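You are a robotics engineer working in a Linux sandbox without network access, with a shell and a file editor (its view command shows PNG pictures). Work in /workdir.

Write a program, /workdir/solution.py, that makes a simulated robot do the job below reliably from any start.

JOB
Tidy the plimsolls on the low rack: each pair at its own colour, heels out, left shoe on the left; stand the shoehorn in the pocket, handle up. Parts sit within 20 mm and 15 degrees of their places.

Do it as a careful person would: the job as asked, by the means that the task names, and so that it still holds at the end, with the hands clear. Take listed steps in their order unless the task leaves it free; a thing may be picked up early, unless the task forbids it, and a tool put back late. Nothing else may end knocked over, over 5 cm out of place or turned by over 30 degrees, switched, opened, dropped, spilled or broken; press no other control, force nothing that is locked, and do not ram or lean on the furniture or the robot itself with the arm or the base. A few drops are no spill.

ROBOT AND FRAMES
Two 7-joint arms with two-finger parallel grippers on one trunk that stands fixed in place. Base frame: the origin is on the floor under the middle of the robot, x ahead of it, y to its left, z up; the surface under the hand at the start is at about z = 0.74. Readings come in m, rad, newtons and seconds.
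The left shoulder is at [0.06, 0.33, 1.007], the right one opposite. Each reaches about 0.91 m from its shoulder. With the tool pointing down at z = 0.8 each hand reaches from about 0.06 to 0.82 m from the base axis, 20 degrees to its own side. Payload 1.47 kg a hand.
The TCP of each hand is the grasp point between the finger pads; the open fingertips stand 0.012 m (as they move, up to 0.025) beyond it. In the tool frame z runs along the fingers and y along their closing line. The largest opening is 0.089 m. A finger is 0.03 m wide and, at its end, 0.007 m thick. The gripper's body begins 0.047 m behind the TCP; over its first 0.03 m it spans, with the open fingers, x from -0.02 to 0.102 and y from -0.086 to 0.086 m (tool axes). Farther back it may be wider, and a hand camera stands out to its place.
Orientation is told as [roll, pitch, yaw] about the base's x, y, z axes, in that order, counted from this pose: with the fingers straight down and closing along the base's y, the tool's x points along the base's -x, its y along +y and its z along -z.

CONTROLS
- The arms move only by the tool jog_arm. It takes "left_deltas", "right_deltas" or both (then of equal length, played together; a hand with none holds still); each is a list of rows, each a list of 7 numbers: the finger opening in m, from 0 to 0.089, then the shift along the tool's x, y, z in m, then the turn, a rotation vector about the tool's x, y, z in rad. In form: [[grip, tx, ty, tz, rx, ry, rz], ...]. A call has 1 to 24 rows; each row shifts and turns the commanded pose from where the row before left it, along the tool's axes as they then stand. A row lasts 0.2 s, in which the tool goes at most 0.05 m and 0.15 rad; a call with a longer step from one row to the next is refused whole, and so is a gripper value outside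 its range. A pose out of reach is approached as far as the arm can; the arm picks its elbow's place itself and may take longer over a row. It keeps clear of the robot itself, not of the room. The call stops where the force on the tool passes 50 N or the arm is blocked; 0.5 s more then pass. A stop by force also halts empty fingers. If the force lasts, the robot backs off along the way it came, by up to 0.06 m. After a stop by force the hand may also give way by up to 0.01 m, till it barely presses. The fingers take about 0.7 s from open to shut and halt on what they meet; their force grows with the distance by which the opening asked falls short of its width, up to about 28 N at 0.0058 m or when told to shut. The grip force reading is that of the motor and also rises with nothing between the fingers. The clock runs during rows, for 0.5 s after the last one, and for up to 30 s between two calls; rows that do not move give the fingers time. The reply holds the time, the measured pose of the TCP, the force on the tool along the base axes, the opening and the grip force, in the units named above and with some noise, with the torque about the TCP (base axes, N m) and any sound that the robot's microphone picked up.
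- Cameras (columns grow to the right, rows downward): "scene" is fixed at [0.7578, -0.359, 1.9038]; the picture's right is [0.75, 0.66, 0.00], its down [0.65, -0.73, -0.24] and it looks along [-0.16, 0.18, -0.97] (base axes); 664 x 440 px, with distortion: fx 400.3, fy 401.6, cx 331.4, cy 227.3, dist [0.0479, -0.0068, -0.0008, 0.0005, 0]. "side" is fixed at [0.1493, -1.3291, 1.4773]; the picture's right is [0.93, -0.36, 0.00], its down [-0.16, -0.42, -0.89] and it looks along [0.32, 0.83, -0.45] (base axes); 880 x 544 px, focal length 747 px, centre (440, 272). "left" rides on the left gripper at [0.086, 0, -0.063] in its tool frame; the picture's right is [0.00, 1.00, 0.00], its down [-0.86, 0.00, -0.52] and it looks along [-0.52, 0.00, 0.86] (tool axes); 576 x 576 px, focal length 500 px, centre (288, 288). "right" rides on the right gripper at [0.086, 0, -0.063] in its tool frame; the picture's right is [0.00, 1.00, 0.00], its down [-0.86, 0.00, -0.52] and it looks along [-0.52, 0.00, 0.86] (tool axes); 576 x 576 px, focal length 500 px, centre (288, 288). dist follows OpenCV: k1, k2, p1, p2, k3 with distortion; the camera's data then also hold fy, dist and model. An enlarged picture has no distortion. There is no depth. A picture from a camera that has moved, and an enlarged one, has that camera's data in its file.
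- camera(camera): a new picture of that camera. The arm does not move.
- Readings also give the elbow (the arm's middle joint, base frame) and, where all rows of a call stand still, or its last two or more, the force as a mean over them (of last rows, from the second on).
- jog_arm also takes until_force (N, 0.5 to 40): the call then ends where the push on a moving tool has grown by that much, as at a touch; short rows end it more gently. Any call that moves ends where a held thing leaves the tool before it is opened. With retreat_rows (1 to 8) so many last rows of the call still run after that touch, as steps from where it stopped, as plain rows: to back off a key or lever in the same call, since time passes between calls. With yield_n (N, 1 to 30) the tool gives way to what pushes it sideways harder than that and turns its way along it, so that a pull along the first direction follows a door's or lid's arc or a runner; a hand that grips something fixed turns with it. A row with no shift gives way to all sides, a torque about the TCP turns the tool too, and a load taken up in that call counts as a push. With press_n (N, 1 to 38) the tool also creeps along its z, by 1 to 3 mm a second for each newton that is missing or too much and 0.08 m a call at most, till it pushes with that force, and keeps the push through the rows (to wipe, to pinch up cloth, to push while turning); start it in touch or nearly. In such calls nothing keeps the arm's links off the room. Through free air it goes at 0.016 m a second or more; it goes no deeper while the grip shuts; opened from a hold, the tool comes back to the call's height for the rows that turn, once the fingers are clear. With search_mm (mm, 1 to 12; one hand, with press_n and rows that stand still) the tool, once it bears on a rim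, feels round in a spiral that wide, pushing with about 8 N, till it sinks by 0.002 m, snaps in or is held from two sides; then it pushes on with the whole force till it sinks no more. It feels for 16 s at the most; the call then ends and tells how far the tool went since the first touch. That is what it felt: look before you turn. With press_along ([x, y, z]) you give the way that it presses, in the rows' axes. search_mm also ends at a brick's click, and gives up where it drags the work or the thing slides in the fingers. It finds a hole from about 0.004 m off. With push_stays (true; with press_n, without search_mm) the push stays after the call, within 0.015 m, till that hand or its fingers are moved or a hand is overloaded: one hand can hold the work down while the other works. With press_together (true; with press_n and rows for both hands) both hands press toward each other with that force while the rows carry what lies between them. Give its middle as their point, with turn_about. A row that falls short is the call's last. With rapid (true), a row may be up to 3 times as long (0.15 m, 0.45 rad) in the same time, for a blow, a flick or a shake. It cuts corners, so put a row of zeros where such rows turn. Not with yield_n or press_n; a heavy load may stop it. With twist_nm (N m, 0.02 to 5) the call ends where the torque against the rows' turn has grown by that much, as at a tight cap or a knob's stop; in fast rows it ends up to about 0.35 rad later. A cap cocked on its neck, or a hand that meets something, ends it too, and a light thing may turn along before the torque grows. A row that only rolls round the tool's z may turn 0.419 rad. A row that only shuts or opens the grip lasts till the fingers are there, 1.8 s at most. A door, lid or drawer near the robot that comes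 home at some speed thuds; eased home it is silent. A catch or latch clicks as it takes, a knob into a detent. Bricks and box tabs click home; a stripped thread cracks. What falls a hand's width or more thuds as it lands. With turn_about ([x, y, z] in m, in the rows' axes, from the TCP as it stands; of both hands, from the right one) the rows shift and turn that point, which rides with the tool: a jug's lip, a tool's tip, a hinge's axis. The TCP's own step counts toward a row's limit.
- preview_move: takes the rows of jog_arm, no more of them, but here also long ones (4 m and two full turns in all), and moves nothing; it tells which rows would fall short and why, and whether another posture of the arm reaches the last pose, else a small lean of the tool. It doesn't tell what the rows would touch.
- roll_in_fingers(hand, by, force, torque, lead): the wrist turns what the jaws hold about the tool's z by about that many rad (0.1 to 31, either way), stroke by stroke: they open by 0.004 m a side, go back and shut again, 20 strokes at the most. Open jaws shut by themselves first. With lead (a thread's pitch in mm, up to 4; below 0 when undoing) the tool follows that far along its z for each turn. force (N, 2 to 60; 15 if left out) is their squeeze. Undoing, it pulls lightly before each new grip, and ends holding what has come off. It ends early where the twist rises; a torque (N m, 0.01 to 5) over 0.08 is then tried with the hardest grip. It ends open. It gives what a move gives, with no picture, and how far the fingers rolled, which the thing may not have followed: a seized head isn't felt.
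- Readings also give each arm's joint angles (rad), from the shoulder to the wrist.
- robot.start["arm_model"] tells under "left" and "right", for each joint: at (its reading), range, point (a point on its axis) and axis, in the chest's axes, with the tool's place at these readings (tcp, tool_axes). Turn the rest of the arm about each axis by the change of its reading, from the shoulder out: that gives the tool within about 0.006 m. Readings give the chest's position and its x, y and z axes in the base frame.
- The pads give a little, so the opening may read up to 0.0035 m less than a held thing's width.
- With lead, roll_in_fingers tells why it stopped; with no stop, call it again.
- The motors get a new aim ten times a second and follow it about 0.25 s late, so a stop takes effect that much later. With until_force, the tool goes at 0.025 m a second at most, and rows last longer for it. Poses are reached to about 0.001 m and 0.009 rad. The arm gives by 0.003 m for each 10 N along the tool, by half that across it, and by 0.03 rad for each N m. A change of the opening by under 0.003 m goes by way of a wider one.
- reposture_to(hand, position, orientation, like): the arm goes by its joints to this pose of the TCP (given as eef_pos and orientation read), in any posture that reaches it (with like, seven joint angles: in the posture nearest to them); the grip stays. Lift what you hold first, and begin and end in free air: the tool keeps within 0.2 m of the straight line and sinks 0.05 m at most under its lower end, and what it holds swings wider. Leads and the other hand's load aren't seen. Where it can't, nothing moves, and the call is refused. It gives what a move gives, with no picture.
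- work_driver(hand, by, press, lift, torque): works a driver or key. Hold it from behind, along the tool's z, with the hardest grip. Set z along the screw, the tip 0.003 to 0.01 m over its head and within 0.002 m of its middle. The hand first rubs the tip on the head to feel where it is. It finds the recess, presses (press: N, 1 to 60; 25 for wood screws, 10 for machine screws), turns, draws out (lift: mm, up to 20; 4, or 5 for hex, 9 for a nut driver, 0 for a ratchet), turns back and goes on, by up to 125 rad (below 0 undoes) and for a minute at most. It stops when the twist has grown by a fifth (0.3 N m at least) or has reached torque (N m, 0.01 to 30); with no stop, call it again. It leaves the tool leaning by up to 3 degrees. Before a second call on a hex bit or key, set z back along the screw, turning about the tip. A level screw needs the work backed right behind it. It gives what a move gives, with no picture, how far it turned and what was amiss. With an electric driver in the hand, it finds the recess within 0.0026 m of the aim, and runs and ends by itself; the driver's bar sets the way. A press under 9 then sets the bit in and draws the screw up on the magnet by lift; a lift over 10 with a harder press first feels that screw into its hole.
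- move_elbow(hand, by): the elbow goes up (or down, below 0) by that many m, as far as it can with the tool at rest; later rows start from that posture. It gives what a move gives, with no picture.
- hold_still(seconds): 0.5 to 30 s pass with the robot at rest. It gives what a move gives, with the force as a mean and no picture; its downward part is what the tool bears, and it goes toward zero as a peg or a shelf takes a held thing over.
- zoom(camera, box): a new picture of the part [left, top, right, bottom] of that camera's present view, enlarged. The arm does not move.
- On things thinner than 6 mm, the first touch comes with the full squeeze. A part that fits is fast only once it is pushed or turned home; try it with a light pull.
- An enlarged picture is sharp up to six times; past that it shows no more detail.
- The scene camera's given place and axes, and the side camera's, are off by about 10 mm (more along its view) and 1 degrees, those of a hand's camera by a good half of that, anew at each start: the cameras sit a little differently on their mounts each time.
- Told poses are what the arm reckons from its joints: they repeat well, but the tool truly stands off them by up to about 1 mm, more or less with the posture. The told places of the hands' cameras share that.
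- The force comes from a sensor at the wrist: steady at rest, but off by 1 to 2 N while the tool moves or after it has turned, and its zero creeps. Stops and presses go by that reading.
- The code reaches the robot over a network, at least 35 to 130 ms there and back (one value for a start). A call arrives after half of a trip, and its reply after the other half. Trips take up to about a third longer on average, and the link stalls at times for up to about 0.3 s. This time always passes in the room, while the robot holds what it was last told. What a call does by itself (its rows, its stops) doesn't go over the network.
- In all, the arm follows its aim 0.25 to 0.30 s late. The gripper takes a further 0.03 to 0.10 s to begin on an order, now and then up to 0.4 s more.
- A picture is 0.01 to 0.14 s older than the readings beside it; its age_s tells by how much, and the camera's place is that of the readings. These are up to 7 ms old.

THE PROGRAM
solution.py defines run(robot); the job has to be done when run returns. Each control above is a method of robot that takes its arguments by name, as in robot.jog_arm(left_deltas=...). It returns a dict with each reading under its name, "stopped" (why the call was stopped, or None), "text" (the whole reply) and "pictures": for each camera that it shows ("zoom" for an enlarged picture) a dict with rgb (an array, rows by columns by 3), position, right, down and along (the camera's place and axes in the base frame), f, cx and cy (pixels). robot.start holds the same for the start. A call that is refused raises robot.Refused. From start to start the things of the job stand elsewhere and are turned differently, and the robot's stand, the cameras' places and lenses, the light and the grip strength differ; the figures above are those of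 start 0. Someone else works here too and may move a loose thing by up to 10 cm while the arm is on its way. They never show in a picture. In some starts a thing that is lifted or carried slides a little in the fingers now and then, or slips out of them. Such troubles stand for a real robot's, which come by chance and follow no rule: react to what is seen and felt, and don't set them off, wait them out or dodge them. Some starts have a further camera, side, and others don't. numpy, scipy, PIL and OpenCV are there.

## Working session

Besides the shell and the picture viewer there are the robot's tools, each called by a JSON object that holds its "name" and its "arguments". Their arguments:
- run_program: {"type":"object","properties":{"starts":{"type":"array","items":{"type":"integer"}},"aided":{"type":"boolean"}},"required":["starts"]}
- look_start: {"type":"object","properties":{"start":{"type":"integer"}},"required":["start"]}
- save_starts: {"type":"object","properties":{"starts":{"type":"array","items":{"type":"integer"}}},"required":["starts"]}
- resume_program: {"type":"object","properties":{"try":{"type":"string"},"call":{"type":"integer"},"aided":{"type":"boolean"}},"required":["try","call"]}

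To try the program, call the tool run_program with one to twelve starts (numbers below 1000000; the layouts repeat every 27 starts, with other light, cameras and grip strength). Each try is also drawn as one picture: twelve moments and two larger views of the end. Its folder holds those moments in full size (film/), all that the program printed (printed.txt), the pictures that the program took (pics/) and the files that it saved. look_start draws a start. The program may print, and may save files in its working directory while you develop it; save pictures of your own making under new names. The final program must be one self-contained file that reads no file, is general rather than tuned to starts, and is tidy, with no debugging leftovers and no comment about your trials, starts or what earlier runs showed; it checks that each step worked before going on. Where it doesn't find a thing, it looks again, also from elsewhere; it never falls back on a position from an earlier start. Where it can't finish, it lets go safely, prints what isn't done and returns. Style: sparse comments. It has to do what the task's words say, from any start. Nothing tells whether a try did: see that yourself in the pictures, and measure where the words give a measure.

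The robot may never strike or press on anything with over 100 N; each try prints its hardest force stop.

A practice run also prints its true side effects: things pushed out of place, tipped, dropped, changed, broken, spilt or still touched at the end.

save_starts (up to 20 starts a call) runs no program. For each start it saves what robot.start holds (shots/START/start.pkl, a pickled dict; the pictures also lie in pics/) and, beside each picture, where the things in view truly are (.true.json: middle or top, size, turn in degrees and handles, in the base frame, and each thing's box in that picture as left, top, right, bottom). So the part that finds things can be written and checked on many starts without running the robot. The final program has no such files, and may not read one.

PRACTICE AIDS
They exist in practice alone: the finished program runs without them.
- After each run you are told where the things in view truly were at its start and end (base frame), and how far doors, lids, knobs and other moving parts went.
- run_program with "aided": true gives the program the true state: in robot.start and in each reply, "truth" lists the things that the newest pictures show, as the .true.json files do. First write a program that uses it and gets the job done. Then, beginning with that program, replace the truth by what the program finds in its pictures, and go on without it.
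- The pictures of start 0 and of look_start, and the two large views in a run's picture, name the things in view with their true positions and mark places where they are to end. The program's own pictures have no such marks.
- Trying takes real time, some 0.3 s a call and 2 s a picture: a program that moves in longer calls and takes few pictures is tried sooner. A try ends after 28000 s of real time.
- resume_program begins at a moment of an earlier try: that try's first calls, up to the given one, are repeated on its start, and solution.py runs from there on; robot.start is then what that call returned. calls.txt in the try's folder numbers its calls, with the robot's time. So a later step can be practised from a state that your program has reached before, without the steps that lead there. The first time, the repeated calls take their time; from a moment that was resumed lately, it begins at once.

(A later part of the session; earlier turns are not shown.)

```bash
cd /workdir && ls . dev runs && wc -l dev/p*.py dev/dbg.py && cat dev/p0.py dev/p4.py dev/p5.py
```

```text
.:
dev
pics
runs
shots
solution.py
start0
tab.py

dev:
aided1.py
base0.py
build.sh
cal.py
dbg.py
env.py
exp2.py
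fix0r.npy
g1.py
g2.py
g3.py
g4.py
g5.py
g6.py
g7.py
g8.py
grid.py
lab.py
ld.py
m1.py
m2.py
m3.py
m4.py
m5.py
mont.py
p0.py
p1.py
p2.py
p3.py
p4.py
p5.py
p6.py

runs:
002_start1
004_start25
005_start0
006_start0
007_start10
007_start2
007_start26
008_start14
008_start3
008_start7
009_start1
009_start10
009_start26
   74 dev/p0.py
  153 dev/p1.py
  213 dev/p2.py
  140 dev/p3.py
  164 dev/p4.py
   52 dev/p5.py
  568 dev/p6.py
   70 dev/dbg.py
 1434 total
"""Sort the plimsolls on the low rack and stand the shoehorn in its pocket."""
import itertools
from collections import Counter, namedtuple
from functools import cached_property

import cv2
import numpy as np
from scipy.optimize import least_squares
from scipy.spatial import KDTree
from scipy.spatial.transform import Rotation

TABLE = 0.74
UP = np.array([0.0, 0.0, 1.0])
RNG = np.random.default_rng(0)


class Stuck(Exception):
    """A step could not be done."""


# ---------------------------------------------------------------- geometry

def norm(v):
    return np.linalg.norm(v, axis=-1)


def unit(v):
    return v / (norm(v)[..., None] + 1e-12)


def wrap(degrees):
    return (degrees + 180) % 360 - 180


def heading(v):
    return np.degrees(np.arctan2(v[1], v[0]))


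def frame(at=(0, 0, 0), yaw=0, pitch=0, roll=0):
    angles = np.radians([yaw, pitch, roll])
    (cy, cp, cr), (sy, sp, sr) = np.cos(angles), np.sin(angles)
    return np.array([[cy * cp, cy * sp * sr - sy * cr, cy * sp * cr + sy * sr, at[0]],
                     [sy * cp, sy * sp * sr + cy * cr, sy * sp * cr - cy * sr, at[1]],
                     [-sp, cp * sr, cp * cr, at[2]],
                     [0, 0, 0, 1]])


def apply(pose, points):
    return np.asarray(points) @ pose[:3, :3].T + pose[:3, 3]


def local(pose, points):
    return (np.asarray(points) - pose[:3, 3]) @ pose[:3, :3]


def apart(a, b):
    """Distance in metres and angle in degrees between two poses."""
    cos = (np.sum(a[:3, :3] * b[:3, :3]) - 1) / 2
    return norm(a[:3, 3] - b[:3, 3]), np.degrees(np.arccos(np.clip(cos, -1, 1)))


def within(a, b, metres, degrees):
    distance, angle = apart(a, b)
    return distance < metres and angle < degrees


def tilt(axis):
    return np.degrees(np.arccos(np.clip(axis[2], -1, 1)))


def grid(*axes):
    return np.stack(np.meshgrid(*axes, indexing="ij"), -1).reshape(-1, len(axes))


# ---------------------------------------------------------------- the arms
# A stance is [x, y, z, yaw, pitch, roll] of a tool; its yaw is unwrapped as the wrist is wound.

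DOWN = np.diag([-1.0, 1.0, -1.0, 1.0])
LENS = np.array([0.086, 0.0, -0.063])
GAZE = np.array([-0.517, 0.0, 0.856])
WIDE = 0.089
STRETCH = 0.635


class Slipped(Exception):
    """The held thing has left the hand."""


def tool(stance):
    return frame(stance[:3], *stance[3:]) @ DOWN


def stance_of(pose, yaw_near=0):
    yaw, pitch, roll = Rotation.from_matrix((pose @ DOWN)[:3, :3]).as_euler("ZYX", degrees=True)
    return np.array([*pose[:3, 3], yaw_near + wrap(yaw - yaw_near), pitch, roll])


def shifted(stance, by):
    return stance + np.r_[by, 0, 0, 0]


def raised(stance, height):
    return shifted(stance, UP * max(height - stance[2], 0))


def way_out(pose):
    """The steepest direction that keeps the fingers in their own planes."""
    return unit(UP - pose[2, 1] * pose[:3, 1])


def backed(stance, distance):
    return shifted(stance, distance * way_out(tool(stance)))


def hand_boxes(opening):
    """Boxes round the +y half of the fingers, camera and wrist, in the tool's frame."""
    tip, y = np.interp(opening, [0.032, 0.068, WIDE], [0.0246, 0.019, 0.012]), opening / 2
    return np.array([[[-0.0155, y, tip - 0.020], [0.0155, y + 0.007, tip]],
                     [[-0.0155, y, tip - 0.040], [0.0155, y + 0.012, tip - 0.020]],
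                     [[-0.018, y, tip - 0.052], [0.018, y + 0.019, tip - 0.040]],
                     [[-0.020, y, tip - 0.066], [0.020, y + 0.032, tip - 0.052]],
                     [[-0.020, 0, -0.080], [0.020, y + 0.045, tip - 0.066]],
                     [[0, 0, -0.120], [0.102, 0.045, -0.047]],
                     [[-0.060, 0, -0.320], [0.060, 0.055, -0.080]]])


def hand_corners(pose, opening):
    boxes = hand_boxes(opening)
    corners = np.where(grid(*[[0, 1]] * 3), boxes[:, 1:], boxes[:, :1]).reshape(-1, 3)
    return apply(pose, np.vstack([corners, corners * [1, -1, 1]]))


def hand_gap(pose, opening, cloud):
    points = local(pose, cloud)
    points[:, 1] = abs(points[:, 1])
    points = points[(points[:, 1] < 0.11) & (abs(points[:, 0]) < 0.12) & (points[:, 2] < 0.04), None]
    boxes = hand_boxes(opening)
    return np.maximum(boxes[:, 0] - points, points - boxes[:, 1]).max(2).min(initial=0.02)


def steps_between(a, b, step):
    d = b - a
    count = int(np.ceil(max(1, norm(d[:3]) / step, np.radians(norm(d[3:5]) + abs(d[5])) / 0.145)))
    return list(np.linspace(a, b, count + 1)[1:])


class Arm:
    def __init__(self, robot, name):
        self.robot, self.name = robot, name
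        self.side = 1 if name == "left" else -1
        self.shoulder = np.array([0.06, 0.33 * self.side, 1.007])
        self.rest = np.array([0.30, 0.50 * self.side, 1.06])
        self.mount = np.zeros(6)
        self.opening = WIDE
        self.held = None
        self.read(robot.start)

    def read(self, reply):
        self.joints = np.array(reply[self.name + "_joint angles"])
        self.width = reply[self.name + "_width"]
        stance = np.r_[reply[self.name + "_eef_pos"], np.degrees(reply[self.name + "_orientation"])[::-1]]
        self.stance = stance_of(tool(stance), self.azimuth(tool(stance)) + 180 + self.side * np.degrees(self.joints[6]))

    def wrist(self, pose):
        return pose[:3, 3] - 0.247 * pose[:3, 2] - self.shoulder

    def azimuth(self, pose):
        return heading(self.wrist(pose))

    def stretch(self, pose):
        wrist = self.wrist(pose) @ pose[:3, :3]
        return np.hypot(wrist[2], norm(wrist[:2]) - 0.076)

    def windings(self, pose):
        """The stances in which the last joint can give this pose, each with a cost."""
        for twist in (90, 270):
            stance = stance_of(pose, self.azimuth(pose) + twist)
            wound = stance[3] - self.azimuth(pose) - 180
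            excess = max(abs(wound) - 175, 0) * (1 if wound * self.side < 0 else 2)
            if excess < 25 and (wound < 0) == (twist < 180):
                yield 4 * excess, stance

    def rows(self, path):
        poses = [tool(stance) for stance in path]
        moves = [np.linalg.inv(a) @ b for a, b in zip(poses, poses[1:])]
        return {self.name + "_deltas": [[self.opening, *m[:3, 3].tolist(),
                                         *Rotation.from_matrix(m[:3, :3]).as_rotvec().tolist()] for m in moves]}

    def path(self, way, step):
        path = [self.stance]
        for stance in way:
            path += steps_between(path[-1], stance, step)
        return path

    def jog(self, path, **limits):
        reply = self.robot.jog_arm(**self.rows(path), **limits)
        self.read(reply)
        if self.held and ("left the tool" in (reply["stopped"] or "") or self.width < 0.004):
            raise Slipped
        return not reply["stopped"] and within(tool(self.stance), tool(path[-1]), 0.008, 3)

    def move(self, *way, step=0.048, **limits):
        """Go through these stances; tells whether the last one was reached."""
        path = self.path(way, step)
        return all(self.jog(path[i:i + 25], **limits) for i in range(0, len(path) - 1, 24))

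    def can_move(self, way):
        path = self.path(way, 0.048)
        picks = np.unique(np.linspace(0, len(path) - 1, 25).round().astype(int))
        try:
            reply = self.robot.preview_move(**self.rows([path[i] for i in picks]))
        except self.robot.Refused:
            return True
        return not any("fall short" in key for key in reply)

    def fingers(self, opening):
        self.opening = float(opening)
        self.jog([self.stance] * 2)

    def look(self):
        return View(self.robot.camera(camera=self.name)["pictures"][self.name], self.mount)

    def cramped(self):
        return abs(self.joints[2]) > 0.9

    def straighten(self):
        """Take the resting place with the elbow upright."""
        azimuth = heading(self.rest - self.shoulder)
        wound = np.clip(self.joints[6], -2.2, 2.2)
        yaw = np.radians(wrap(azimuth + 180 + self.side * np.degrees(wound)))
        try:
            self.read(self.robot.reposture_to(
                hand=self.name, position=self.rest.tolist(), orientation=[0.0, 0.0, float(yaw)],
                like=[-float(np.radians(abs(azimuth))), -0.4, 0.0, 2.2, 0.0, 1.35, float(wound)]))
        except self.robot.Refused:
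            self.read(self.robot.move_elbow(hand=self.name, by=0.2))


# ---------------------------------------------------------------- grasps

Grasp = namedtuple("Grasp", "key cost opening pose settled")
Move = namedtuple("Move", "cost thing arm grasp pick place goal")


def shoe_grasp(cost, opening, at, yaw, lean, roll):
    """A pinch round `at`; squeezed, the shoe settles with its sides or its sole on a pad."""
    def pose(angle):
        return frame(at, roll=angle) @ frame(yaw=yaw, pitch=lean) @ DOWN
    return Grasp((*at, yaw, lean, roll), cost, opening, pose(roll), pose(90 * round(roll / 90)))


def horn_grasp(cost, opening, x, yaw, lean, roll):
    height = 0.024 * np.cos(np.radians(lean)) + 0.0155 * np.sin(np.radians(abs(lean))) - 0.0055

    def pose(angle):
        return frame(roll=angle) @ frame([x, 0, height], yaw, lean) @ DOWN
    return Grasp((x, yaw, lean, roll), cost, opening, pose(roll), pose(roll / 2))


def final_grasps(thing):
    """Grasps with which a thing that lies flat can go straight to its place."""
    if isinstance(thing, Horn):
        return [horn_grasp(4 * abs(lean - 48), opening, 0.058, 0, lean, 0)
                for lean, opening in ((48, 0.04), (54, 0.034), (42, 0.034))]
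    y = 0.0025 if thing.side == "L" else -0.0025
    return [shoe_grasp(3 * abs(lean - 8) + extra, opening, (-0.014, y, z), 180, lean, 0)
            for lean in (8, 0, 18, -8, 28, -16)
            for extra, opening, z in ((0, 0.064, 0.042), (40, 0.060, 0.052))]


def any_grasps(thing):
    """Grasps with which a thing can be brought to the table, however it lies."""
    if isinstance(thing, Horn):
        return [horn_grasp(abs(lean) + 4 * abs(roll) + yaw / 6 + 1000 * (x - 0.032), 0.029 if roll else 0.036,
                           x, yaw, lean, roll)
                for x in (0.032, 0.055) for yaw in (0, 180) for lean in (0, 25, -25, 50)
                for roll in (0, 12, -12, 22, -22, 35, -35)]
    grasps = final_grasps(thing) if thing.flat else []
    for roll, x, yaw, lean in itertools.product(range(-180, 180, 15), (-0.014, -0.045), (180, 0), (5, 30, -20)):
        skew = abs(roll - 90 * round(roll / 90))
        cost = 100 + 3 * skew + abs(roll) + 40 * (yaw == 0) + 60 * (x < -0.02) + abs(lean)
        if abs(roll) <= 30:
            at = x, -0.012 * np.sin(np.radians(roll)), 0.044
            grasps.append(shoe_grasp(cost, 0.068 + skew / 4000, at, yaw, lean, roll))
        elif skew <= 30:
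            at = x, -0.008 * np.sin(np.radians(roll)), 0.029
            grasps.append(shoe_grasp(cost, 0.082, at, yaw, lean, roll))
    return grasps
```

```bash
cd /workdir && cat dev/p6.py dev/dbg.py
```

```text
# ---------------------------------------------------------------- the job

BACK = 0.130  # the hands keep this side of whatever stands behind the rack
TRIES = 8


class Job:
    def __init__(self, robot):
        self.robot = robot
        self.arms = [Arm(robot, "left"), Arm(robot, "right")]
        self.active = self.arms[1]
        self.shoes = {(colour, side): Shoe(colour, side) for colour in COLOURS for side in SLOTS}
        self.horn = Horn()
        self.things = [*self.shoes.values(), self.horn]
        self.rack_points = rack_cloud()
        self.rack = self.order = self.pocket = None
        self.site = None  # the rack's frame, turned so that x points away from the robot
        self.depth = None
        self.horn_stands = False
        self.failures = Counter()

    # ---- room to move

    def known(self, *ignored):
        return [t for t in self.things if t.pose is not None and t not in ignored]

    def travel_height(self, arm, stances):
        tops = [t.cloud()[:, 2].max() for t in self.known(arm.held) if not t.lost]
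        top = max([TABLE + 0.132 + 0.05 * any(t.lost for t in self.things), *tops])
        hang = 0.042
        for stance in stances:
            hang = max(hang, stance[2] - hand_corners(tool(stance), arm.opening)[:, 2].min())
            if arm.held:
                hang = max(hang, stance[2] - apply(tool(stance) @ arm.held.grip, arm.held.points)[:, 2].min())
        return top + hang + 0.03

    def overhang(self, pose):
        return -1 if self.site is None else local(self.site, hand_corners(pose, WIDE))[:, 0].max() - BACK

    def route(self, arm, start, end):
        """Up, across and down to `end`, bent toward the robot where room or reach demand it."""
        height = self.travel_height(arm, np.linspace(start, end, 4))
        way = steps_between(raised(start, height), raised(end, height), 0.03 if arm.held else 0.046)
        for stance in way[:-1] if end[2] >= height else way:
            if self.overhang(tool(stance)) > 0:
                stance[:3] -= self.site[:3, 0] * self.overhang(tool(stance))
            stance[:2] -= unit(arm.wrist(tool(stance))[:2]) * 1.2 * max(arm.stretch(tool(stance)) - STRETCH, 0)
        return [raised(start, height)] * int(start[2] < height - 0.004) + way + [end]

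    def above(self, arm, stance):
        clear = backed(stance, 0.06)
        return raised(clear, self.travel_height(arm, [clear]))

    def travel(self, arm, stance):
        if arm.move(*self.route(arm, arm.stance, stance)):
            return True
        self.park(arm, straighten=True)
        return arm.move(*self.route(arm, arm.stance, stance))

    def park(self, arm, straighten=False):
        if norm(arm.stance[:3] - arm.rest) > 0.02:
            twist = np.clip(arm.stance[3] - arm.azimuth(tool(arm.stance)), 60, 300)
            stance = np.r_[arm.rest, heading(arm.rest - arm.shoulder) + twist, 0, 0]
            straighten |= not arm.move(*self.route(arm, arm.stance, stance))
        if straighten or arm.cramped():
            arm.straighten()

    def use(self, arm):
        self.park(self.arms[arm is self.arms[0]])
        if arm.cramped():
            self.park(arm)
        self.active = arm
        return arm

    def arm_near(self, point):
        return self.use(self.arms[int(point[1] + 0.06 * self.active.side < 0)])

    # ---- looking

    def look_at(self, arm, target, yaw, pitch, distance):
        """A picture of the target, from as near the asked direction as room and reach allow."""
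        options = []
        for lean, roll in grid(range(-30, 31, 5), range(-30, 31, 5)):
            pose = frame(target, heading(self.site[:, 0]) + yaw, pitch + lean, roll) @ DOWN
            pose = pose @ frame(-LENS - distance * GAZE)
            excess = max(arm.stretch(pose) - 0.62, 0) + 3 * max(self.overhang(pose), 0)
            options.append((np.hypot(lean, roll) + 3000 * excess, pose))
        pose = min(options, key=lambda o: o[0])[1]
        stance = min(arm.windings(pose), key=lambda w: 2 * w[0] + abs(w[1][3] - arm.stance[3]))[1]
        stance = shifted(stance, -self.site[:3, 0] * max(self.overhang(pose), 0))
        arm.opening = WIDE
        self.travel(arm, raised(stance, self.travel_height(arm, [stance])))
        return arm.look()

    def scene(self):
        for arm in self.arms:
            self.park(arm)
        return View(self.robot.camera(camera="scene")["pictures"]["scene"])

    def set_rack(self, rack):
        self.rack = rack
        self.site = rack @ frame(yaw=0 if rack[0, 0] > 0 else 180)
        self.pocket = None

    def survey(self):
        """Find the rack, true up the hand cameras, and read the cards and the shoes."""
        scenes = [View(self.robot.start["pictures"]["scene"]), self.scene()]
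        self.site = max(map(rough_rack, scenes), key=lambda found: found[0])[1]
        views = {arm: [] for arm in self.arms}
        for shift in (0, 0.05, -0.05):
            mounts = []
            for arm in self.arms:
                self.use(arm)
                inner, outer = 0.13 * arm.side - self.site[1, 3] / 2, 0.40 * arm.side
                middle = (inner + outer) / 2
                for along, yaw, pitch in ((inner, 20, 8), (outer, 30, 8), (middle, 90, 30),
                                          (inner, 180, 20), (outer, 180, 20), (middle, 270, 25)):
                    target = apply(self.site, [-0.02, along + shift, 0.07])
                    views[arm].append(self.look_at(arm, target, yaw * arm.side, pitch, 0.32))
                mounts.append(calibrate(views[arm]))
            seen = sum(views.values(), [])
            cards = all(mount is not None for mount in mounts) and read_cards(seen)
            if cards:
                break
        else:
            raise Stuck("the rack's cards could not be read")
        for arm, mount in zip(self.arms, mounts):
            arm.mount = mount
        self.set_rack(cards[0])
        self.order = cards[1]
        self.depth = table_depth(seen, self.site)
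        for shoe in self.shoes.values():
            self.settle(shoe, seen)
        self.find(self.horn, [spot for view in scenes[::-1] + seen for spot in purple_patches(view, self.site)])

    def sightings(self, view):
        """Shoes whose labels show them standing flat: pose and misfit of each."""
        found = {}
        for letter in view.letters:
            shoe = self.shoes.get((letter.around, letter.side))
            if shoe and letter.paper == "white" and tilt(-view.rays(letter.at)) < 45:
                pose, misfit = min((shoe.pose_from(view, letter, level) for level in (TABLE, TABLE + BARS)),
                                   key=lambda fit: fit[1])
                if misfit < 0.11 and view.shows(apply(pose, LABELS[shoe.side][0]), 25):
                    found[shoe] = pose, misfit
        return found

    def settle(self, shoe, views):
        """Accept a shoe as standing flat where two views agree on it."""
        seen = sorted(filter(None, (self.sightings(view).get(shoe) for view in views)), key=lambda fit: fit[1])
        for (a, _), (b, _) in itertools.combinations(seen, 2):
            if within(a, b, 0.005, 5):
                shoe.found(a, flat=True)
                return True
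        return False

    def observe(self, view):
        """Bring the standing shoes up to date; gives those that the view confirms."""
        confirmed = []
        for shoe, (pose, misfit) in self.sightings(view).items():
            if shoe.lost or not shoe.flat or any(within(pose, t.pose, 0.015, 20) for t in self.known(shoe)):
                continue
            if misfit < 0.05 or not within(pose, shoe.pose, 0.006, 5):
                shoe.pose = pose
            confirmed.append(shoe)
        return confirmed

    def matcher(self, thing, views):
        decoys = [t.cloud() for t in self.known(thing) if t.colour == thing.colour and not t.lost]
        if thing.colour in self.order:
            along = card_middle(self.order.index(thing.colour)) + np.array([-0.08, 0.08])
            card = apply(self.rack, grid([BOARD], along, [0.059, 0.125]))
            decoys.append(card)
        return Matcher(thing, views, decoys)

    def examine(self, thing, spot):
        """Look at a spot from three sides; where the thing seems to lie nearby, look there."""
        for _ in range(3):
            arm, views = self.arm_near(spot), []
            for yaw in (90, 180, 270) if arm.stance[3] < 180 else (270, 180, 90):
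                views.append(self.look_at(arm, spot, yaw, 15, 0.31))
                self.observe(views[-1])
                if thing is not self.horn and self.settle(thing, views):
                    return True
            pose, likeness = self.matcher(thing, views).search(spot)
            centre = apply(pose, thing.middle)
            if likeness > 0.52 and norm(centre - spot) < 0.06:
                thing.matched(pose)
                return True
            if likeness < 0.42 or norm(centre - spot) < 0.01:
                break
            spot = centre
        return False

    def places_to_search(self, thing, hints):
        yield from sorted(hints, key=lambda spot: norm(spot - self.site[:3, 3]) // 0.6)
        if thing.pose is not None:
            yield np.r_[thing.centre()[:2], TABLE + 0.06]
        if thing is self.horn:
            yield from purple_patches(self.scene(), self.site)
        sweep = apply(self.site, grid([-0.1], np.linspace(-0.55, 0.55, 5), [0.05]))
        yield from sorted(sweep, key=lambda spot: norm(spot - self.active.stance[:3]))

    def find(self, thing, hints=()):
        searched = []
        for spot in self.places_to_search(thing, hints):
            if all(norm(spot - other) > 0.06 for other in searched):
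                if self.examine(thing, spot):
                    return True
                searched.append(spot)
        thing.pose = None
        thing.misses += TRIES // 2
        return False

    def confirm(self, thing, view):
        """Whether the view shows the thing where it is thought to be."""
        if thing.flat and thing is not self.horn:
            before = thing.pose
            if thing in self.observe(view):
                return within(before, thing.pose, 0.010, 8)
        return self.matcher(thing, [view]).score(thing.pose) > 0.45

    # ---- planning

    def home(self, shoe):
        return self.rack @ frame([-0.002, card_middle(self.order.index(shoe.colour)) + SLOTS[shoe.side], BARS])

    def at_home(self, shoe):
        slack = (0.007, 5) if shoe.placings < 3 else (0.014, 10)
        return not shoe.lost and within(shoe.pose, self.home(shoe), *slack)

    def in_the_way(self, thing, pose, gap):
        outline = KDTree(apply(pose, thing.points)[:, :2])
        return [t for t in self.known(thing)
                if norm(t.centre() - pose[:3, 3]) < 0.25 and outline.query(t.cloud()[:, :2])[0].min() < gap]

    def obstacles(self, *ignored):
        return np.vstack([apply(self.rack, self.rack_points), *(t.cloud() for t in self.known(*ignored))])

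    def stances(self, pose, opening, cloud):
        """Each arm's ways of bringing its open hand to this pose: cost, arm, stance."""
        lean = tilt(-pose[:, 2])
        if lean > 56 or self.overhang(pose) > 0:
            return []
        out = way_out(pose)
        lift = max(TABLE + 0.002 - hand_corners(pose, opening)[:, 2].min(), 0) / out[2]
        if lift > opening / 3:
            return []
        pose = frame(lift * out) @ pose
        gap = min(hand_gap(frame(d * out) @ pose, opening, cloud) for d in (0, 0.04))
        if gap < -0.001:
            return []
        cost = 4000 * lift + 20000 * max(0.005 - gap, 0) + lean / 2
        high = frame(0.06 * out + UP * max(TABLE + 0.15 - pose[2, 3], 0.02)) @ pose
        found = []
        for arm in self.arms:
            stretch = max(arm.stretch(pose), arm.stretch(high))
            if stretch < STRETCH and norm(arm.wrist(pose)[:2]) > 0.2:
                reach = 100 * stretch + 3000 * max(stretch - 0.58, 0)
                found += [(cost + reach + winding, arm, stance) for winding, stance in arm.windings(pose)]
        return found

    def picks(self, thing, pose, grasps):
        cloud = self.obstacles(thing)
        cloud = cloud[norm(cloud - pose[:3, 3]) < 0.3]
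        picks = [(grasp, self.stances(pose @ grasp.pose, grasp.opening, cloud)) for grasp in grasps]
        return [pick for pick in picks if pick[1]]

    def best_move(self, thing, picks, goal, gone=()):
        cloud = self.obstacles(thing, *gone)
        cloud = cloud[norm(cloud - goal[:3, 3]) < 0.3]
        moves = []
        for grasp, starts in picks:
            ends = self.stances(goal @ grasp.settled, grasp.opening, cloud)
            for (first, arm, pick), (second, same, place) in itertools.product(starts, ends):
                if arm is same:
                    cost = grasp.cost + first + second + abs(place[3] - pick[3]) / 2
                    cost += 150 * self.failures[thing, arm, grasp.key] + 40 * self.failures[thing, arm]
                    moves.append(Move(cost, thing, arm, grasp, pick, place, goal))
        return min(moves, key=lambda move: move.cost, default=None)

    def final_move(self, thing, pose):
        """The move that takes a thing from this pose to its place once that is vacant."""
        picks = self.picks(thing, pose, final_grasps(thing))
        if thing is not self.horn:
            home = self.home(thing)
            return self.best_move(thing, picks, home, self.in_the_way(thing, home, 0.002))
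        pocket = POCKET if self.pocket is None else self.pocket
        foot = frame([*pocket[:2], POCKET_FLOOR + 0.004], 90 * np.sign(pocket[1]), -90)
        return self.best_move(thing, picks, self.rack @ foot @ frame([0.0875, 0, 0.001]))

    def table_move(self, thing, must_lead_on=False):
        """A move to a bare spot of the table, if possible one from which the thing can go to its place."""
        picks = self.picks(thing, thing.pose, any_grasps(thing))
        picks.sort(key=lambda p: p[0].cost + min(cost + 150 * self.failures[thing, arm, p[0].key]
                                                 for cost, arm, _ in p[1]))
        target = apply(self.rack, POCKET) if thing is self.horn else self.home(thing)[:3, 3]
        near_side = local(self.site, apply(self.rack, [BOARD, 0, 0]))[0] < 0
        lane = min(0.20 if near_side or not thing.flat else 0.175, self.depth - 0.04)
        moves = []
        for along, yaw in grid(np.arange(-0.5, 0.51, 0.05), [90, -90]) if picks else ():
            spot = thing.lying(self.site @ frame([-lane, along, 0], yaw))
            if self.in_the_way(thing, spot, 0.04):
                continue
            goals = [(abs(roll), thing.rolled(spot, roll)) for roll in thing.release_rolls()]
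            for roll, move in [(roll, self.best_move(thing, picks[:14], goal)) for roll, goal in goals]:
                onward = move and self.final_move(thing, spot)
                if onward or move and not must_lead_on:
< truncated lines 309-349 >
...          self.failures.update([(thing, arm), (thing, arm, move.grasp.key)])

    def within_reach(self, move):
        arm = move.arm
        start, end = self.above(arm, move.pick), self.above(arm, move.place)
        for last_try in (False, True):
            if arm.can_move([*self.route(arm, arm.stance, start), move.pick, start,
                             *self.route(arm, start, end), move.place]):
                return True
            if not last_try:
                self.park(arm, straighten=True)
        return False

    def pick_up(self, move):
        arm, thing, planned = move.arm, move.thing, move.thing.pose
        arm.opening = move.grasp.opening
        if not self.travel(arm, self.above(arm, move.pick)):
            return False
        if not self.confirm(thing, arm.look()):
            thing.lost = thing.pose is planned
            return False
        pick = stance_of(thing.pose @ np.linalg.inv(planned) @ tool(move.pick), move.pick[3])
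        feel = 0.006 if thing is self.horn and thing.flat else 0
        if arm.move(backed(pick, 0.06), step=0.03):
            if not arm.move(backed(pick, -feel), step=0.005, until_force=3 if feel else 6):
                arm.move(backed(arm.stance, 0.003))
        if norm(arm.stance[:3] - pick[:3]) < (0.006 if feel else 0.012) and self.confirm(thing, arm.look()):
            hand = tool(arm.stance)
            arm.fingers(0)
            if 0.012 < arm.width < move.grasp.opening - 0.003:
                thing.grip = np.linalg.inv(move.grasp.settled) @ move.grasp.pose @ np.linalg.inv(hand) @ thing.pose
                arm.held = thing
                arm.move(backed(arm.stance, 0.06), step=0.02)
                return True
            arm.fingers(move.grasp.opening)
        arm.move(backed(arm.stance, 0.06), step=0.02)
        thing.lost = True
        return False

    def slide_of(self, shoe, arm):
        """How far a held shoe has slid toward its toe."""
        view, pose = arm.look(), tool(arm.stance) @ shoe.grip
        middle, _, down = LABELS[shoe.side]
        for letter in view.letters:
            ends = letter.at + np.outer([0, 0.5, -0.5], letter.span[:, 1])
            at, low, high = local(pose, view.on_plane(ends, apply(pose, middle), pose[:3, 2]))
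            if letter.side == shoe.side and norm(at - middle) < 0.04 and norm(low - high) > 0.7 * norm(down):
                return at[0] - middle[0]
        return 0

    def lower_and_release(self, arm, stance, opening):
        thing = arm.held
        arm.move(shifted(stance, 0.065 * UP), step=0.025)
        arm.move(shifted(stance, -(0.003 if thing.flat else 0.012) * UP), step=0.005, until_force=4)
        thing.pose, thing.lost = tool(arm.stance) @ thing.grip, True
        arm.held = None
        arm.fingers(opening)
        arm.move(backed(arm.stance, 0.06), step=0.02)

    def set_down(self, move):
        arm, thing, place = move.arm, move.thing, move.place
        if not self.travel(arm, self.above(arm, place)):
            return False
        if thing is self.horn:
            self.lower_and_release(arm, place, move.grasp.opening)
            return True
        self.lower_and_release(arm, shifted(place, -self.slide_of(thing, arm) * move.goal[:3, 0]), move.grasp.opening)
        thing.placings += within(move.goal, self.home(thing), 0.001, 1)
        thing.lost = False
        arm.move(self.above(arm, place), step=0.03)
        view = arm.look()
        self.observe(view)
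        pose, misfit = self.sightings(view).get(thing, (thing.pose, 1))
        thing.found(pose, flat=True)
        thing.lost = misfit > 0.08
        return True

    def put_back(self, move):
        self.travel(move.arm, self.above(move.arm, move.pick))
        self.lower_and_release(move.arm, move.pick, move.grasp.opening)

    # ---- the shoehorn

    def locate_pocket(self):
        for end, pitch in itertools.product((1, -1), (33, 40)):
            expected = POCKET * [1, end, 1]
            spot = apply(self.rack, expected)
            view = self.look_at(self.arm_near(spot), spot, 90 * np.sign(local(self.site, spot)[1]), pitch, 0.26)
            self.pocket = find_pocket(view, self.rack, expected)
            if self.pocket is not None:
                return
        raise Stuck("the pocket was not found")

    def regauge(self, arm):
        """Measure how the shoehorn now sits between the pads."""
        horn, hand = self.horn, tool(arm.stance)
        matcher, pivot = Matcher(horn, [arm.look()]), frame([0.05, 0, 0])
        before, best = hand @ horn.grip, np.zeros(3)

        def slid(x, z, pitch):
            return before @ pivot @ frame([x, 0, z], pitch=pitch) @ np.linalg.inv(pivot)

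        for spread in (1, 1, 0.5, 0.25, 0.12, 0.06):
            slides = np.vstack([best, best + spread * RNG.normal(size=(300, 3)) * [0.012, 0.002, 10]])
            scores = matcher.scores([slid(*s) for s in slides], rim=0.001) - 2 * abs(slides[:, 1])
            best = slides[scores.argmax()]
        if scores.max() > matcher.scores([before], rim=0.001)[0] + 0.05:
            horn.grip = np.linalg.inv(hand) @ slid(*best)

    def insert(self, move):
        arm, horn = move.arm, self.horn
        outward = self.rack[:3, 1] * np.sign(self.pocket[1])
        beside = apply(self.site, [-0.15, local(self.site, move.place[:3])[1], 0])
        beside = np.r_[beside, move.place[3], move.pick[4] / 2, 0]
        if not (self.travel(arm, self.above(arm, beside)) and self.travel(arm, shifted(move.place, 0.135 * UP))):
            return False
        for nudge in (0, -0.004, 0.004, -0.008, 0.008):
            self.regauge(arm)
            seat = shifted(stance_of(move.goal @ np.linalg.inv(horn.grip), move.place[3]), nudge * outward)
            if not within(tool(seat), tool(move.place), 0.035, 15):
                return False
            seat = raised(seat, move.place[2])
            arm.move(shifted(seat, 0.125 * UP), step=0.02)
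            rim = [shifted(seat, height * UP) for height in np.arange(0.068, 0.045, -0.002)]
            arm.move(*rim, seat, step=0.01, until_force=3)
            if arm.stance[2] - seat[2] < 0.02 and self.blade_in_pocket(arm.look()):
                horn.found(move.goal, flat=False)
                arm.held = None
                arm.fingers(0.06)
                arm.move(shifted(arm.stance, -0.06 * tool(arm.stance)[:3, 2]), step=0.02)
                self.check_horn()
                return self.horn_stands
            arm.move(raised(arm.stance, seat[2] + 0.135), step=0.02)
        return False

    def blade_in_pocket(self, view):
        mouth = apply(self.rack, self.pocket + grid(np.linspace(-0.005, 0.005, 5), [-0.003, 0, 0.003], [0]))
        return sample(view.maps["purple"], view.pixels(mouth)[None], 0).mean() > 100

    def check_horn(self):
        """Look from two sides for a handle that stands out of the pocket at the right height."""
        spot = apply(self.rack, self.pocket + [0, 0, 0.06])
        arm, end = self.arm_near(spot), np.sign(local(self.site, spot)[1])
        views = [self.look_at(arm, spot, yaw * end, -5, 0.25) for yaw in (90, 30)]
        handle = grid([0], [0], [0.135, 0.14, 0.145, 0.15, 0.195, 0.2])
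        best = 0
        for pitch, roll in grid(range(-8, 9, 2), range(-8, 9, 2)):
            points = apply(self.rack @ frame([*self.pocket[:2], POCKET_FLOOR], 0, pitch, roll), handle)
            shades = np.min([sample(v.maps["purple"], v.pixels(points)[None], 0)[0] for v in views], 0) / 255
            best = np.maximum(best, [shades[:4].mean(), shades.min()])
        self.horn_stands = best[0] > 0.6 and best[1] < 0.5
        self.horn.lost = not self.horn_stands

    # ---- the steps

    def sort_shoes(self):
        for _ in range(70):
            for thing in self.things:
                if thing.lost and thing.misses < TRIES:
                    self.find(thing)
            move = self.next_shoe_move()
            if not move:
                return
            self.perform(move)

    def inspect(self):
        """Look along the whole rack; tells whether every shoe is in its place."""
        views = []
        for along in self.active.side * CARD_PITCH * np.array([2.25, 0.75, -0.75, -2.25]):
            spot = apply(self.site, [0, along, 0.08])
            views.append(self.look_at(self.arm_near(spot), spot, 180, 28, 0.31))
        cards = read_cards(views, self.order)
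        if cards and not within(cards[0], self.rack, 0.005, 0.6):
            self.set_rack(cards[0])
        confirmed = [shoe for view in views for shoe in self.observe(view)]
        for shoe in self.shoes.values():
            if shoe not in confirmed and shoe.misses < TRIES:
                shoe.lost = True
                self.find(shoe)
        return all(map(self.at_home, self.shoes.values()))

    def stand_horn(self):
        horn = self.horn
        if self.pocket is None:
            self.locate_pocket()
        if self.horn_stands:
            self.check_horn()
        for _ in range(2 * TRIES):
            if self.horn_stands or horn.misses >= TRIES or not self.find(horn):
                return
            move = horn.flat and self.final_move(horn, horn.pose) or self.table_move(horn)
            if not move:
                return
            self.perform(move)

    def work(self):
        self.survey()
        for _ in range(4):
            self.sort_shoes()
            if self.inspect():
                break
        self.stand_horn()

    def finish(self):
        for arm in self.arms:
            if arm.held:
                self.lower_and_release(arm, shifted(arm.stance, -0.065 * UP), WIDE)
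            self.park(arm)
        undone = [shoe.name for shoe in self.shoes.values() if not self.at_home(shoe)]
        undone += [self.horn.name] * (not self.horn_stands)
        print("Not in place: " + ", ".join(undone) if undone else "All plimsolls and the shoehorn are in place.")


def run(robot):
    job = Job(robot)
    try:
        job.work()
    except (Stuck, robot.Refused) as problem:
        print("Stopped:", problem)
    job.finish()


# ================= practice-only tracing
import time as _time, traceback as _tb
np.set_printoptions(precision=3, suppress=True, linewidth=220)
_F = open("trace.txt", "w"); _T0 = _time.time(); _S = dict(t=0, n=0, truth=None); _EV = []
def _log(*a): print("%5.0f #%d" % (_S["t"], _S["n"]), *a, file=_F, flush=True)
def _ev(*a): _log("!!", *a); _EV.append("#%d " % _S["n"] + " ".join(map(str, a)))
def _p(P): return "None" if P is None else "%s y%.0f t%.0f" % (P[:3, 3].round(3), heading(P[:, 0]), tilt(P[:, 2]))
def _true(thing):
    c = [t for t in _S["truth"] or [] if t["name"] == ("shoehorn" if thing.colour == "purple" else thing.colour + " plimsoll")]
    if not c or thing.pose is None: return str([(t["centre"], t["yaw"], t["tilt"]) for t in c])
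    t = min(c, key=lambda t: norm(t["centre"] - thing.centre()))
    return "true %s y%s t%s d%s" % (t["centre"], t["yaw"], t["tilt"], ((thing.centre() - t["centre"]) * 1000).round())
class _R:
    def __init__(s, r): s.r = r; s.start = r.start; s.Refused = r.Refused
    def __getattr__(s, n):
        def f(**k):
            _S["n"] += 1
            try: r = getattr(s.r, n)(**k)
            except s.Refused as e: _ev("REFUSED", n, str(e)[:150]); raise
            _S["t"] = r.get("time", _S["t"])
            if n == "camera": _S["truth"] = r.get("truth"); return r
            x = {a: b for a, b in r.items() if "short" in a or "reach" in a}
            if n == "preview_move":
                if any("fall short" in a for a in x): _ev("preview", str(list(x.values()))[:110]); _log(r["text"][:600])
                return r
            h = k.get("hand") or ("left" if "left_deltas" in k else "right")
            if x: _ev("short", str(list(x.values()))[:110])
            _log("   ", n[:4], h[0], len(k.get(h + "_deltas", [])), np.array(r[h + "_eef_pos"]), np.degrees(r[h + "_orientation"])[::-1].round(), "j", np.round(r[h + "_joint angles"], 1), "w", r[h + "_width"], "F", r[h + "_force"], (r["stopped"] or "")[:90])
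            if r["stopped"] and "as was asked" not in r["stopped"]: _ev("STOP", r["stopped"][:90])
            return r
        return f
def _wrap(cls, name, after=None, before=None):
    f = getattr(cls, name)
    def g(self, *a, **k):
        if before: before(self, *a)
        r = f(self, *a, **k)
        if after: after(self, r, *a)
        return r
    setattr(cls, name, g)
_N = Counter()
def _mv(j, m):
    _N["moves"] += 1
    _log("MOVE", m.thing.name, m.arm.name, np.array(m.grasp.key), "cost %.0f" % m.cost, _p(np.linalg.inv(j.site) @ m.thing.pose), "->", _p(np.linalg.inv(j.site) @ m.goal), "real %.0f" % (_time.time() - _T0))
_wrap(Job, "perform", before=_mv)
_wrap(Arm, "straighten", before=lambda a: _N.update(["straighten"]))
_wrap(Job, "survey", after=lambda j, r: _log("SURVEY", _p(j.rack), j.order, "depth", j.depth, [(a.mount * 1000).round(1) for a in j.arms], "lost", [t.name for t in j.things if t.lost]))
_wrap(Job, "find", after=lambda j, r, t, *a: (_log if t is j.horn and r and t.flat else _ev)("find", t.name, r, "flat" if t.flat else "askew", _p(None if t.pose is None else np.linalg.inv(j.site) @ t.pose), _true(t)[-22:]))
_wrap(Matcher, "search", after=lambda m, r, n: _log("  search", m.thing.name, n, _p(r[0]), round(r[1], 2)))
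_wrap(Matcher, "score", after=lambda m, r, n: _log("  score", m.thing.name, round(r, 2)))
_wrap(Job, "confirm", after=lambda j, r, t, v: (_log if r else _ev)("  confirm", t.name, r, _true(t), "misfit %.3f" % j.sightings(v).get(t, (0, 9))[1]))
_wrap(Job, "pick_up", after=lambda j, r, m: r or _ev("pick failed", m.thing.name))
_wrap(Job, "set_down", after=lambda j, r, m: (_log if r and (m.thing is j.horn or not m.thing.lost and within(m.goal, m.thing.pose, .007, 5)) else _ev)("  set", m.thing.name, r, "lost" * int(m.thing.lost), _p(np.linalg.inv(m.goal) @ m.thing.pose), _true(m.thing)[-22:]))
def _sl(j, r, s, a):
    P = s.pose; s.pose = tool(a.stance) @ s.grip; (_ev if abs(r) > .005 or r == 0 else _log)("  slide", s.name, round(r * 1000, 1), _true(s)[-28:]); s.pose = P
_wrap(Job, "slide_of", after=_sl)
def _rg(j, r, a):
    h = j.horn; P = h.pose; h.pose = tool(a.stance) @ h.grip; d = np.linalg.inv(_S["grip"]) @ h.grip
    (_log if within(d, np.eye(4), .001, .5) else _ev)("  regauge", _p(d), _true(h)); h.pose = P
_wrap(Job, "regauge", before=lambda j, a: _S.update(grip=j.horn.grip), after=_rg)
_wrap(Job, "blade_in_pocket", after=lambda j, r, v: (_log if r else _ev)("  blade in", r))
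_wrap(Job, "check_horn", after=lambda j, r: (_log if j.horn_stands else _ev)("  horn stands", j.horn_stands, _true(j.horn)))
_wrap(Job, "locate_pocket", after=lambda j, r: _log("  pocket", j.pocket * 1000))
_wrap(Job, "inspect", after=lambda j, r: (_log if r else _ev)("INSPECT", r))
_run = run
def run(robot):
    try: _run(_R(robot))
    except Exception: print(_tb.format_exc()[-900:]); _log(_tb.format_exc())
    print(dict(_N), "real %.0f" % (_time.time() - _T0), "events", len(_EV))
```

```bash
cd /workdir && sed -n 305,352p dev/p6.py
```

```text
            goals = [(abs(roll), thing.rolled(spot, roll)) for roll in thing.release_rolls()]
            for roll, move in [(roll, self.best_move(thing, picks[:14], goal)) for roll, goal in goals]:
                onward = move and self.final_move(thing, spot)
                if onward or move and not must_lead_on:
                    detour = norm(spot[:3, 3] - thing.centre()) + norm(spot[:3, 3] - target)
                    extra = 3 * roll + 300 * detour + (onward.cost if onward else 1500)
                    moves.append((move.cost + extra + 60 * thing.misses * RNG.random(), move))
        return min(moves, key=lambda m: m[0])[1] if moves else None

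    def next_shoe_move(self):
        todo = [s for s in self.shoes.values() if not s.lost and not self.at_home(s) and s.misses < TRIES]
        for shoe in sorted((s for s in todo if not s.flat), key=lambda s: -s.centre()[2]):
            move = self.table_move(shoe)
            if move:
                return move
        direct = {shoe: self.final_move(shoe, shoe.pose) for shoe in todo if shoe.flat}
        blockers = {shoe: self.in_the_way(shoe, self.home(shoe), 0.001) for shoe in direct}
        ready = [move for shoe, move in direct.items() if move and not blockers[shoe]]
        if ready:
            return min(ready, key=lambda m: m.cost / 10 + 100 * (m.arm is not self.active) + 4000 * m.pick[2])
        relayed = [shoe for shoe in direct if not blockers[shoe]]
        blocking = sorted((t for t in self.things if t.misses < TRIES and any(t in b for b in blockers.values())),
                          key=lambda t: (t not in direct, direct.get(t) is not None))
        options = [(thing, True) for thing in relayed + blocking[:3]] + [(thing, False) for thing in blocking]
        return next(filter(None, itertools.starmap(self.table_move, options)), None)

    # ---- handling

    def perform(self, move):
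        arm, thing = self.use(move.arm), move.thing
        try:
            done = self.within_reach(move) and self.pick_up(move)
            if done:
                done = self.insert(move) if tilt(move.goal[:, 0]) < 45 else self.set_down(move)
            if arm.held:
                self.put_back(move)
        except Slipped:
            thing.pose, thing.lost = tool(arm.stance) @ thing.grip, True
            arm.held = None
            arm.fingers(move.grasp.opening)
            arm.move(shifted(arm.stance, 0.03 * UP))
            return
        if not done:
            thing.misses += 1
            self.failures.update([(thing, arm), (thing, arm, move.grasp.key)])

    def within_reach(self, move):
        arm = move.arm
```

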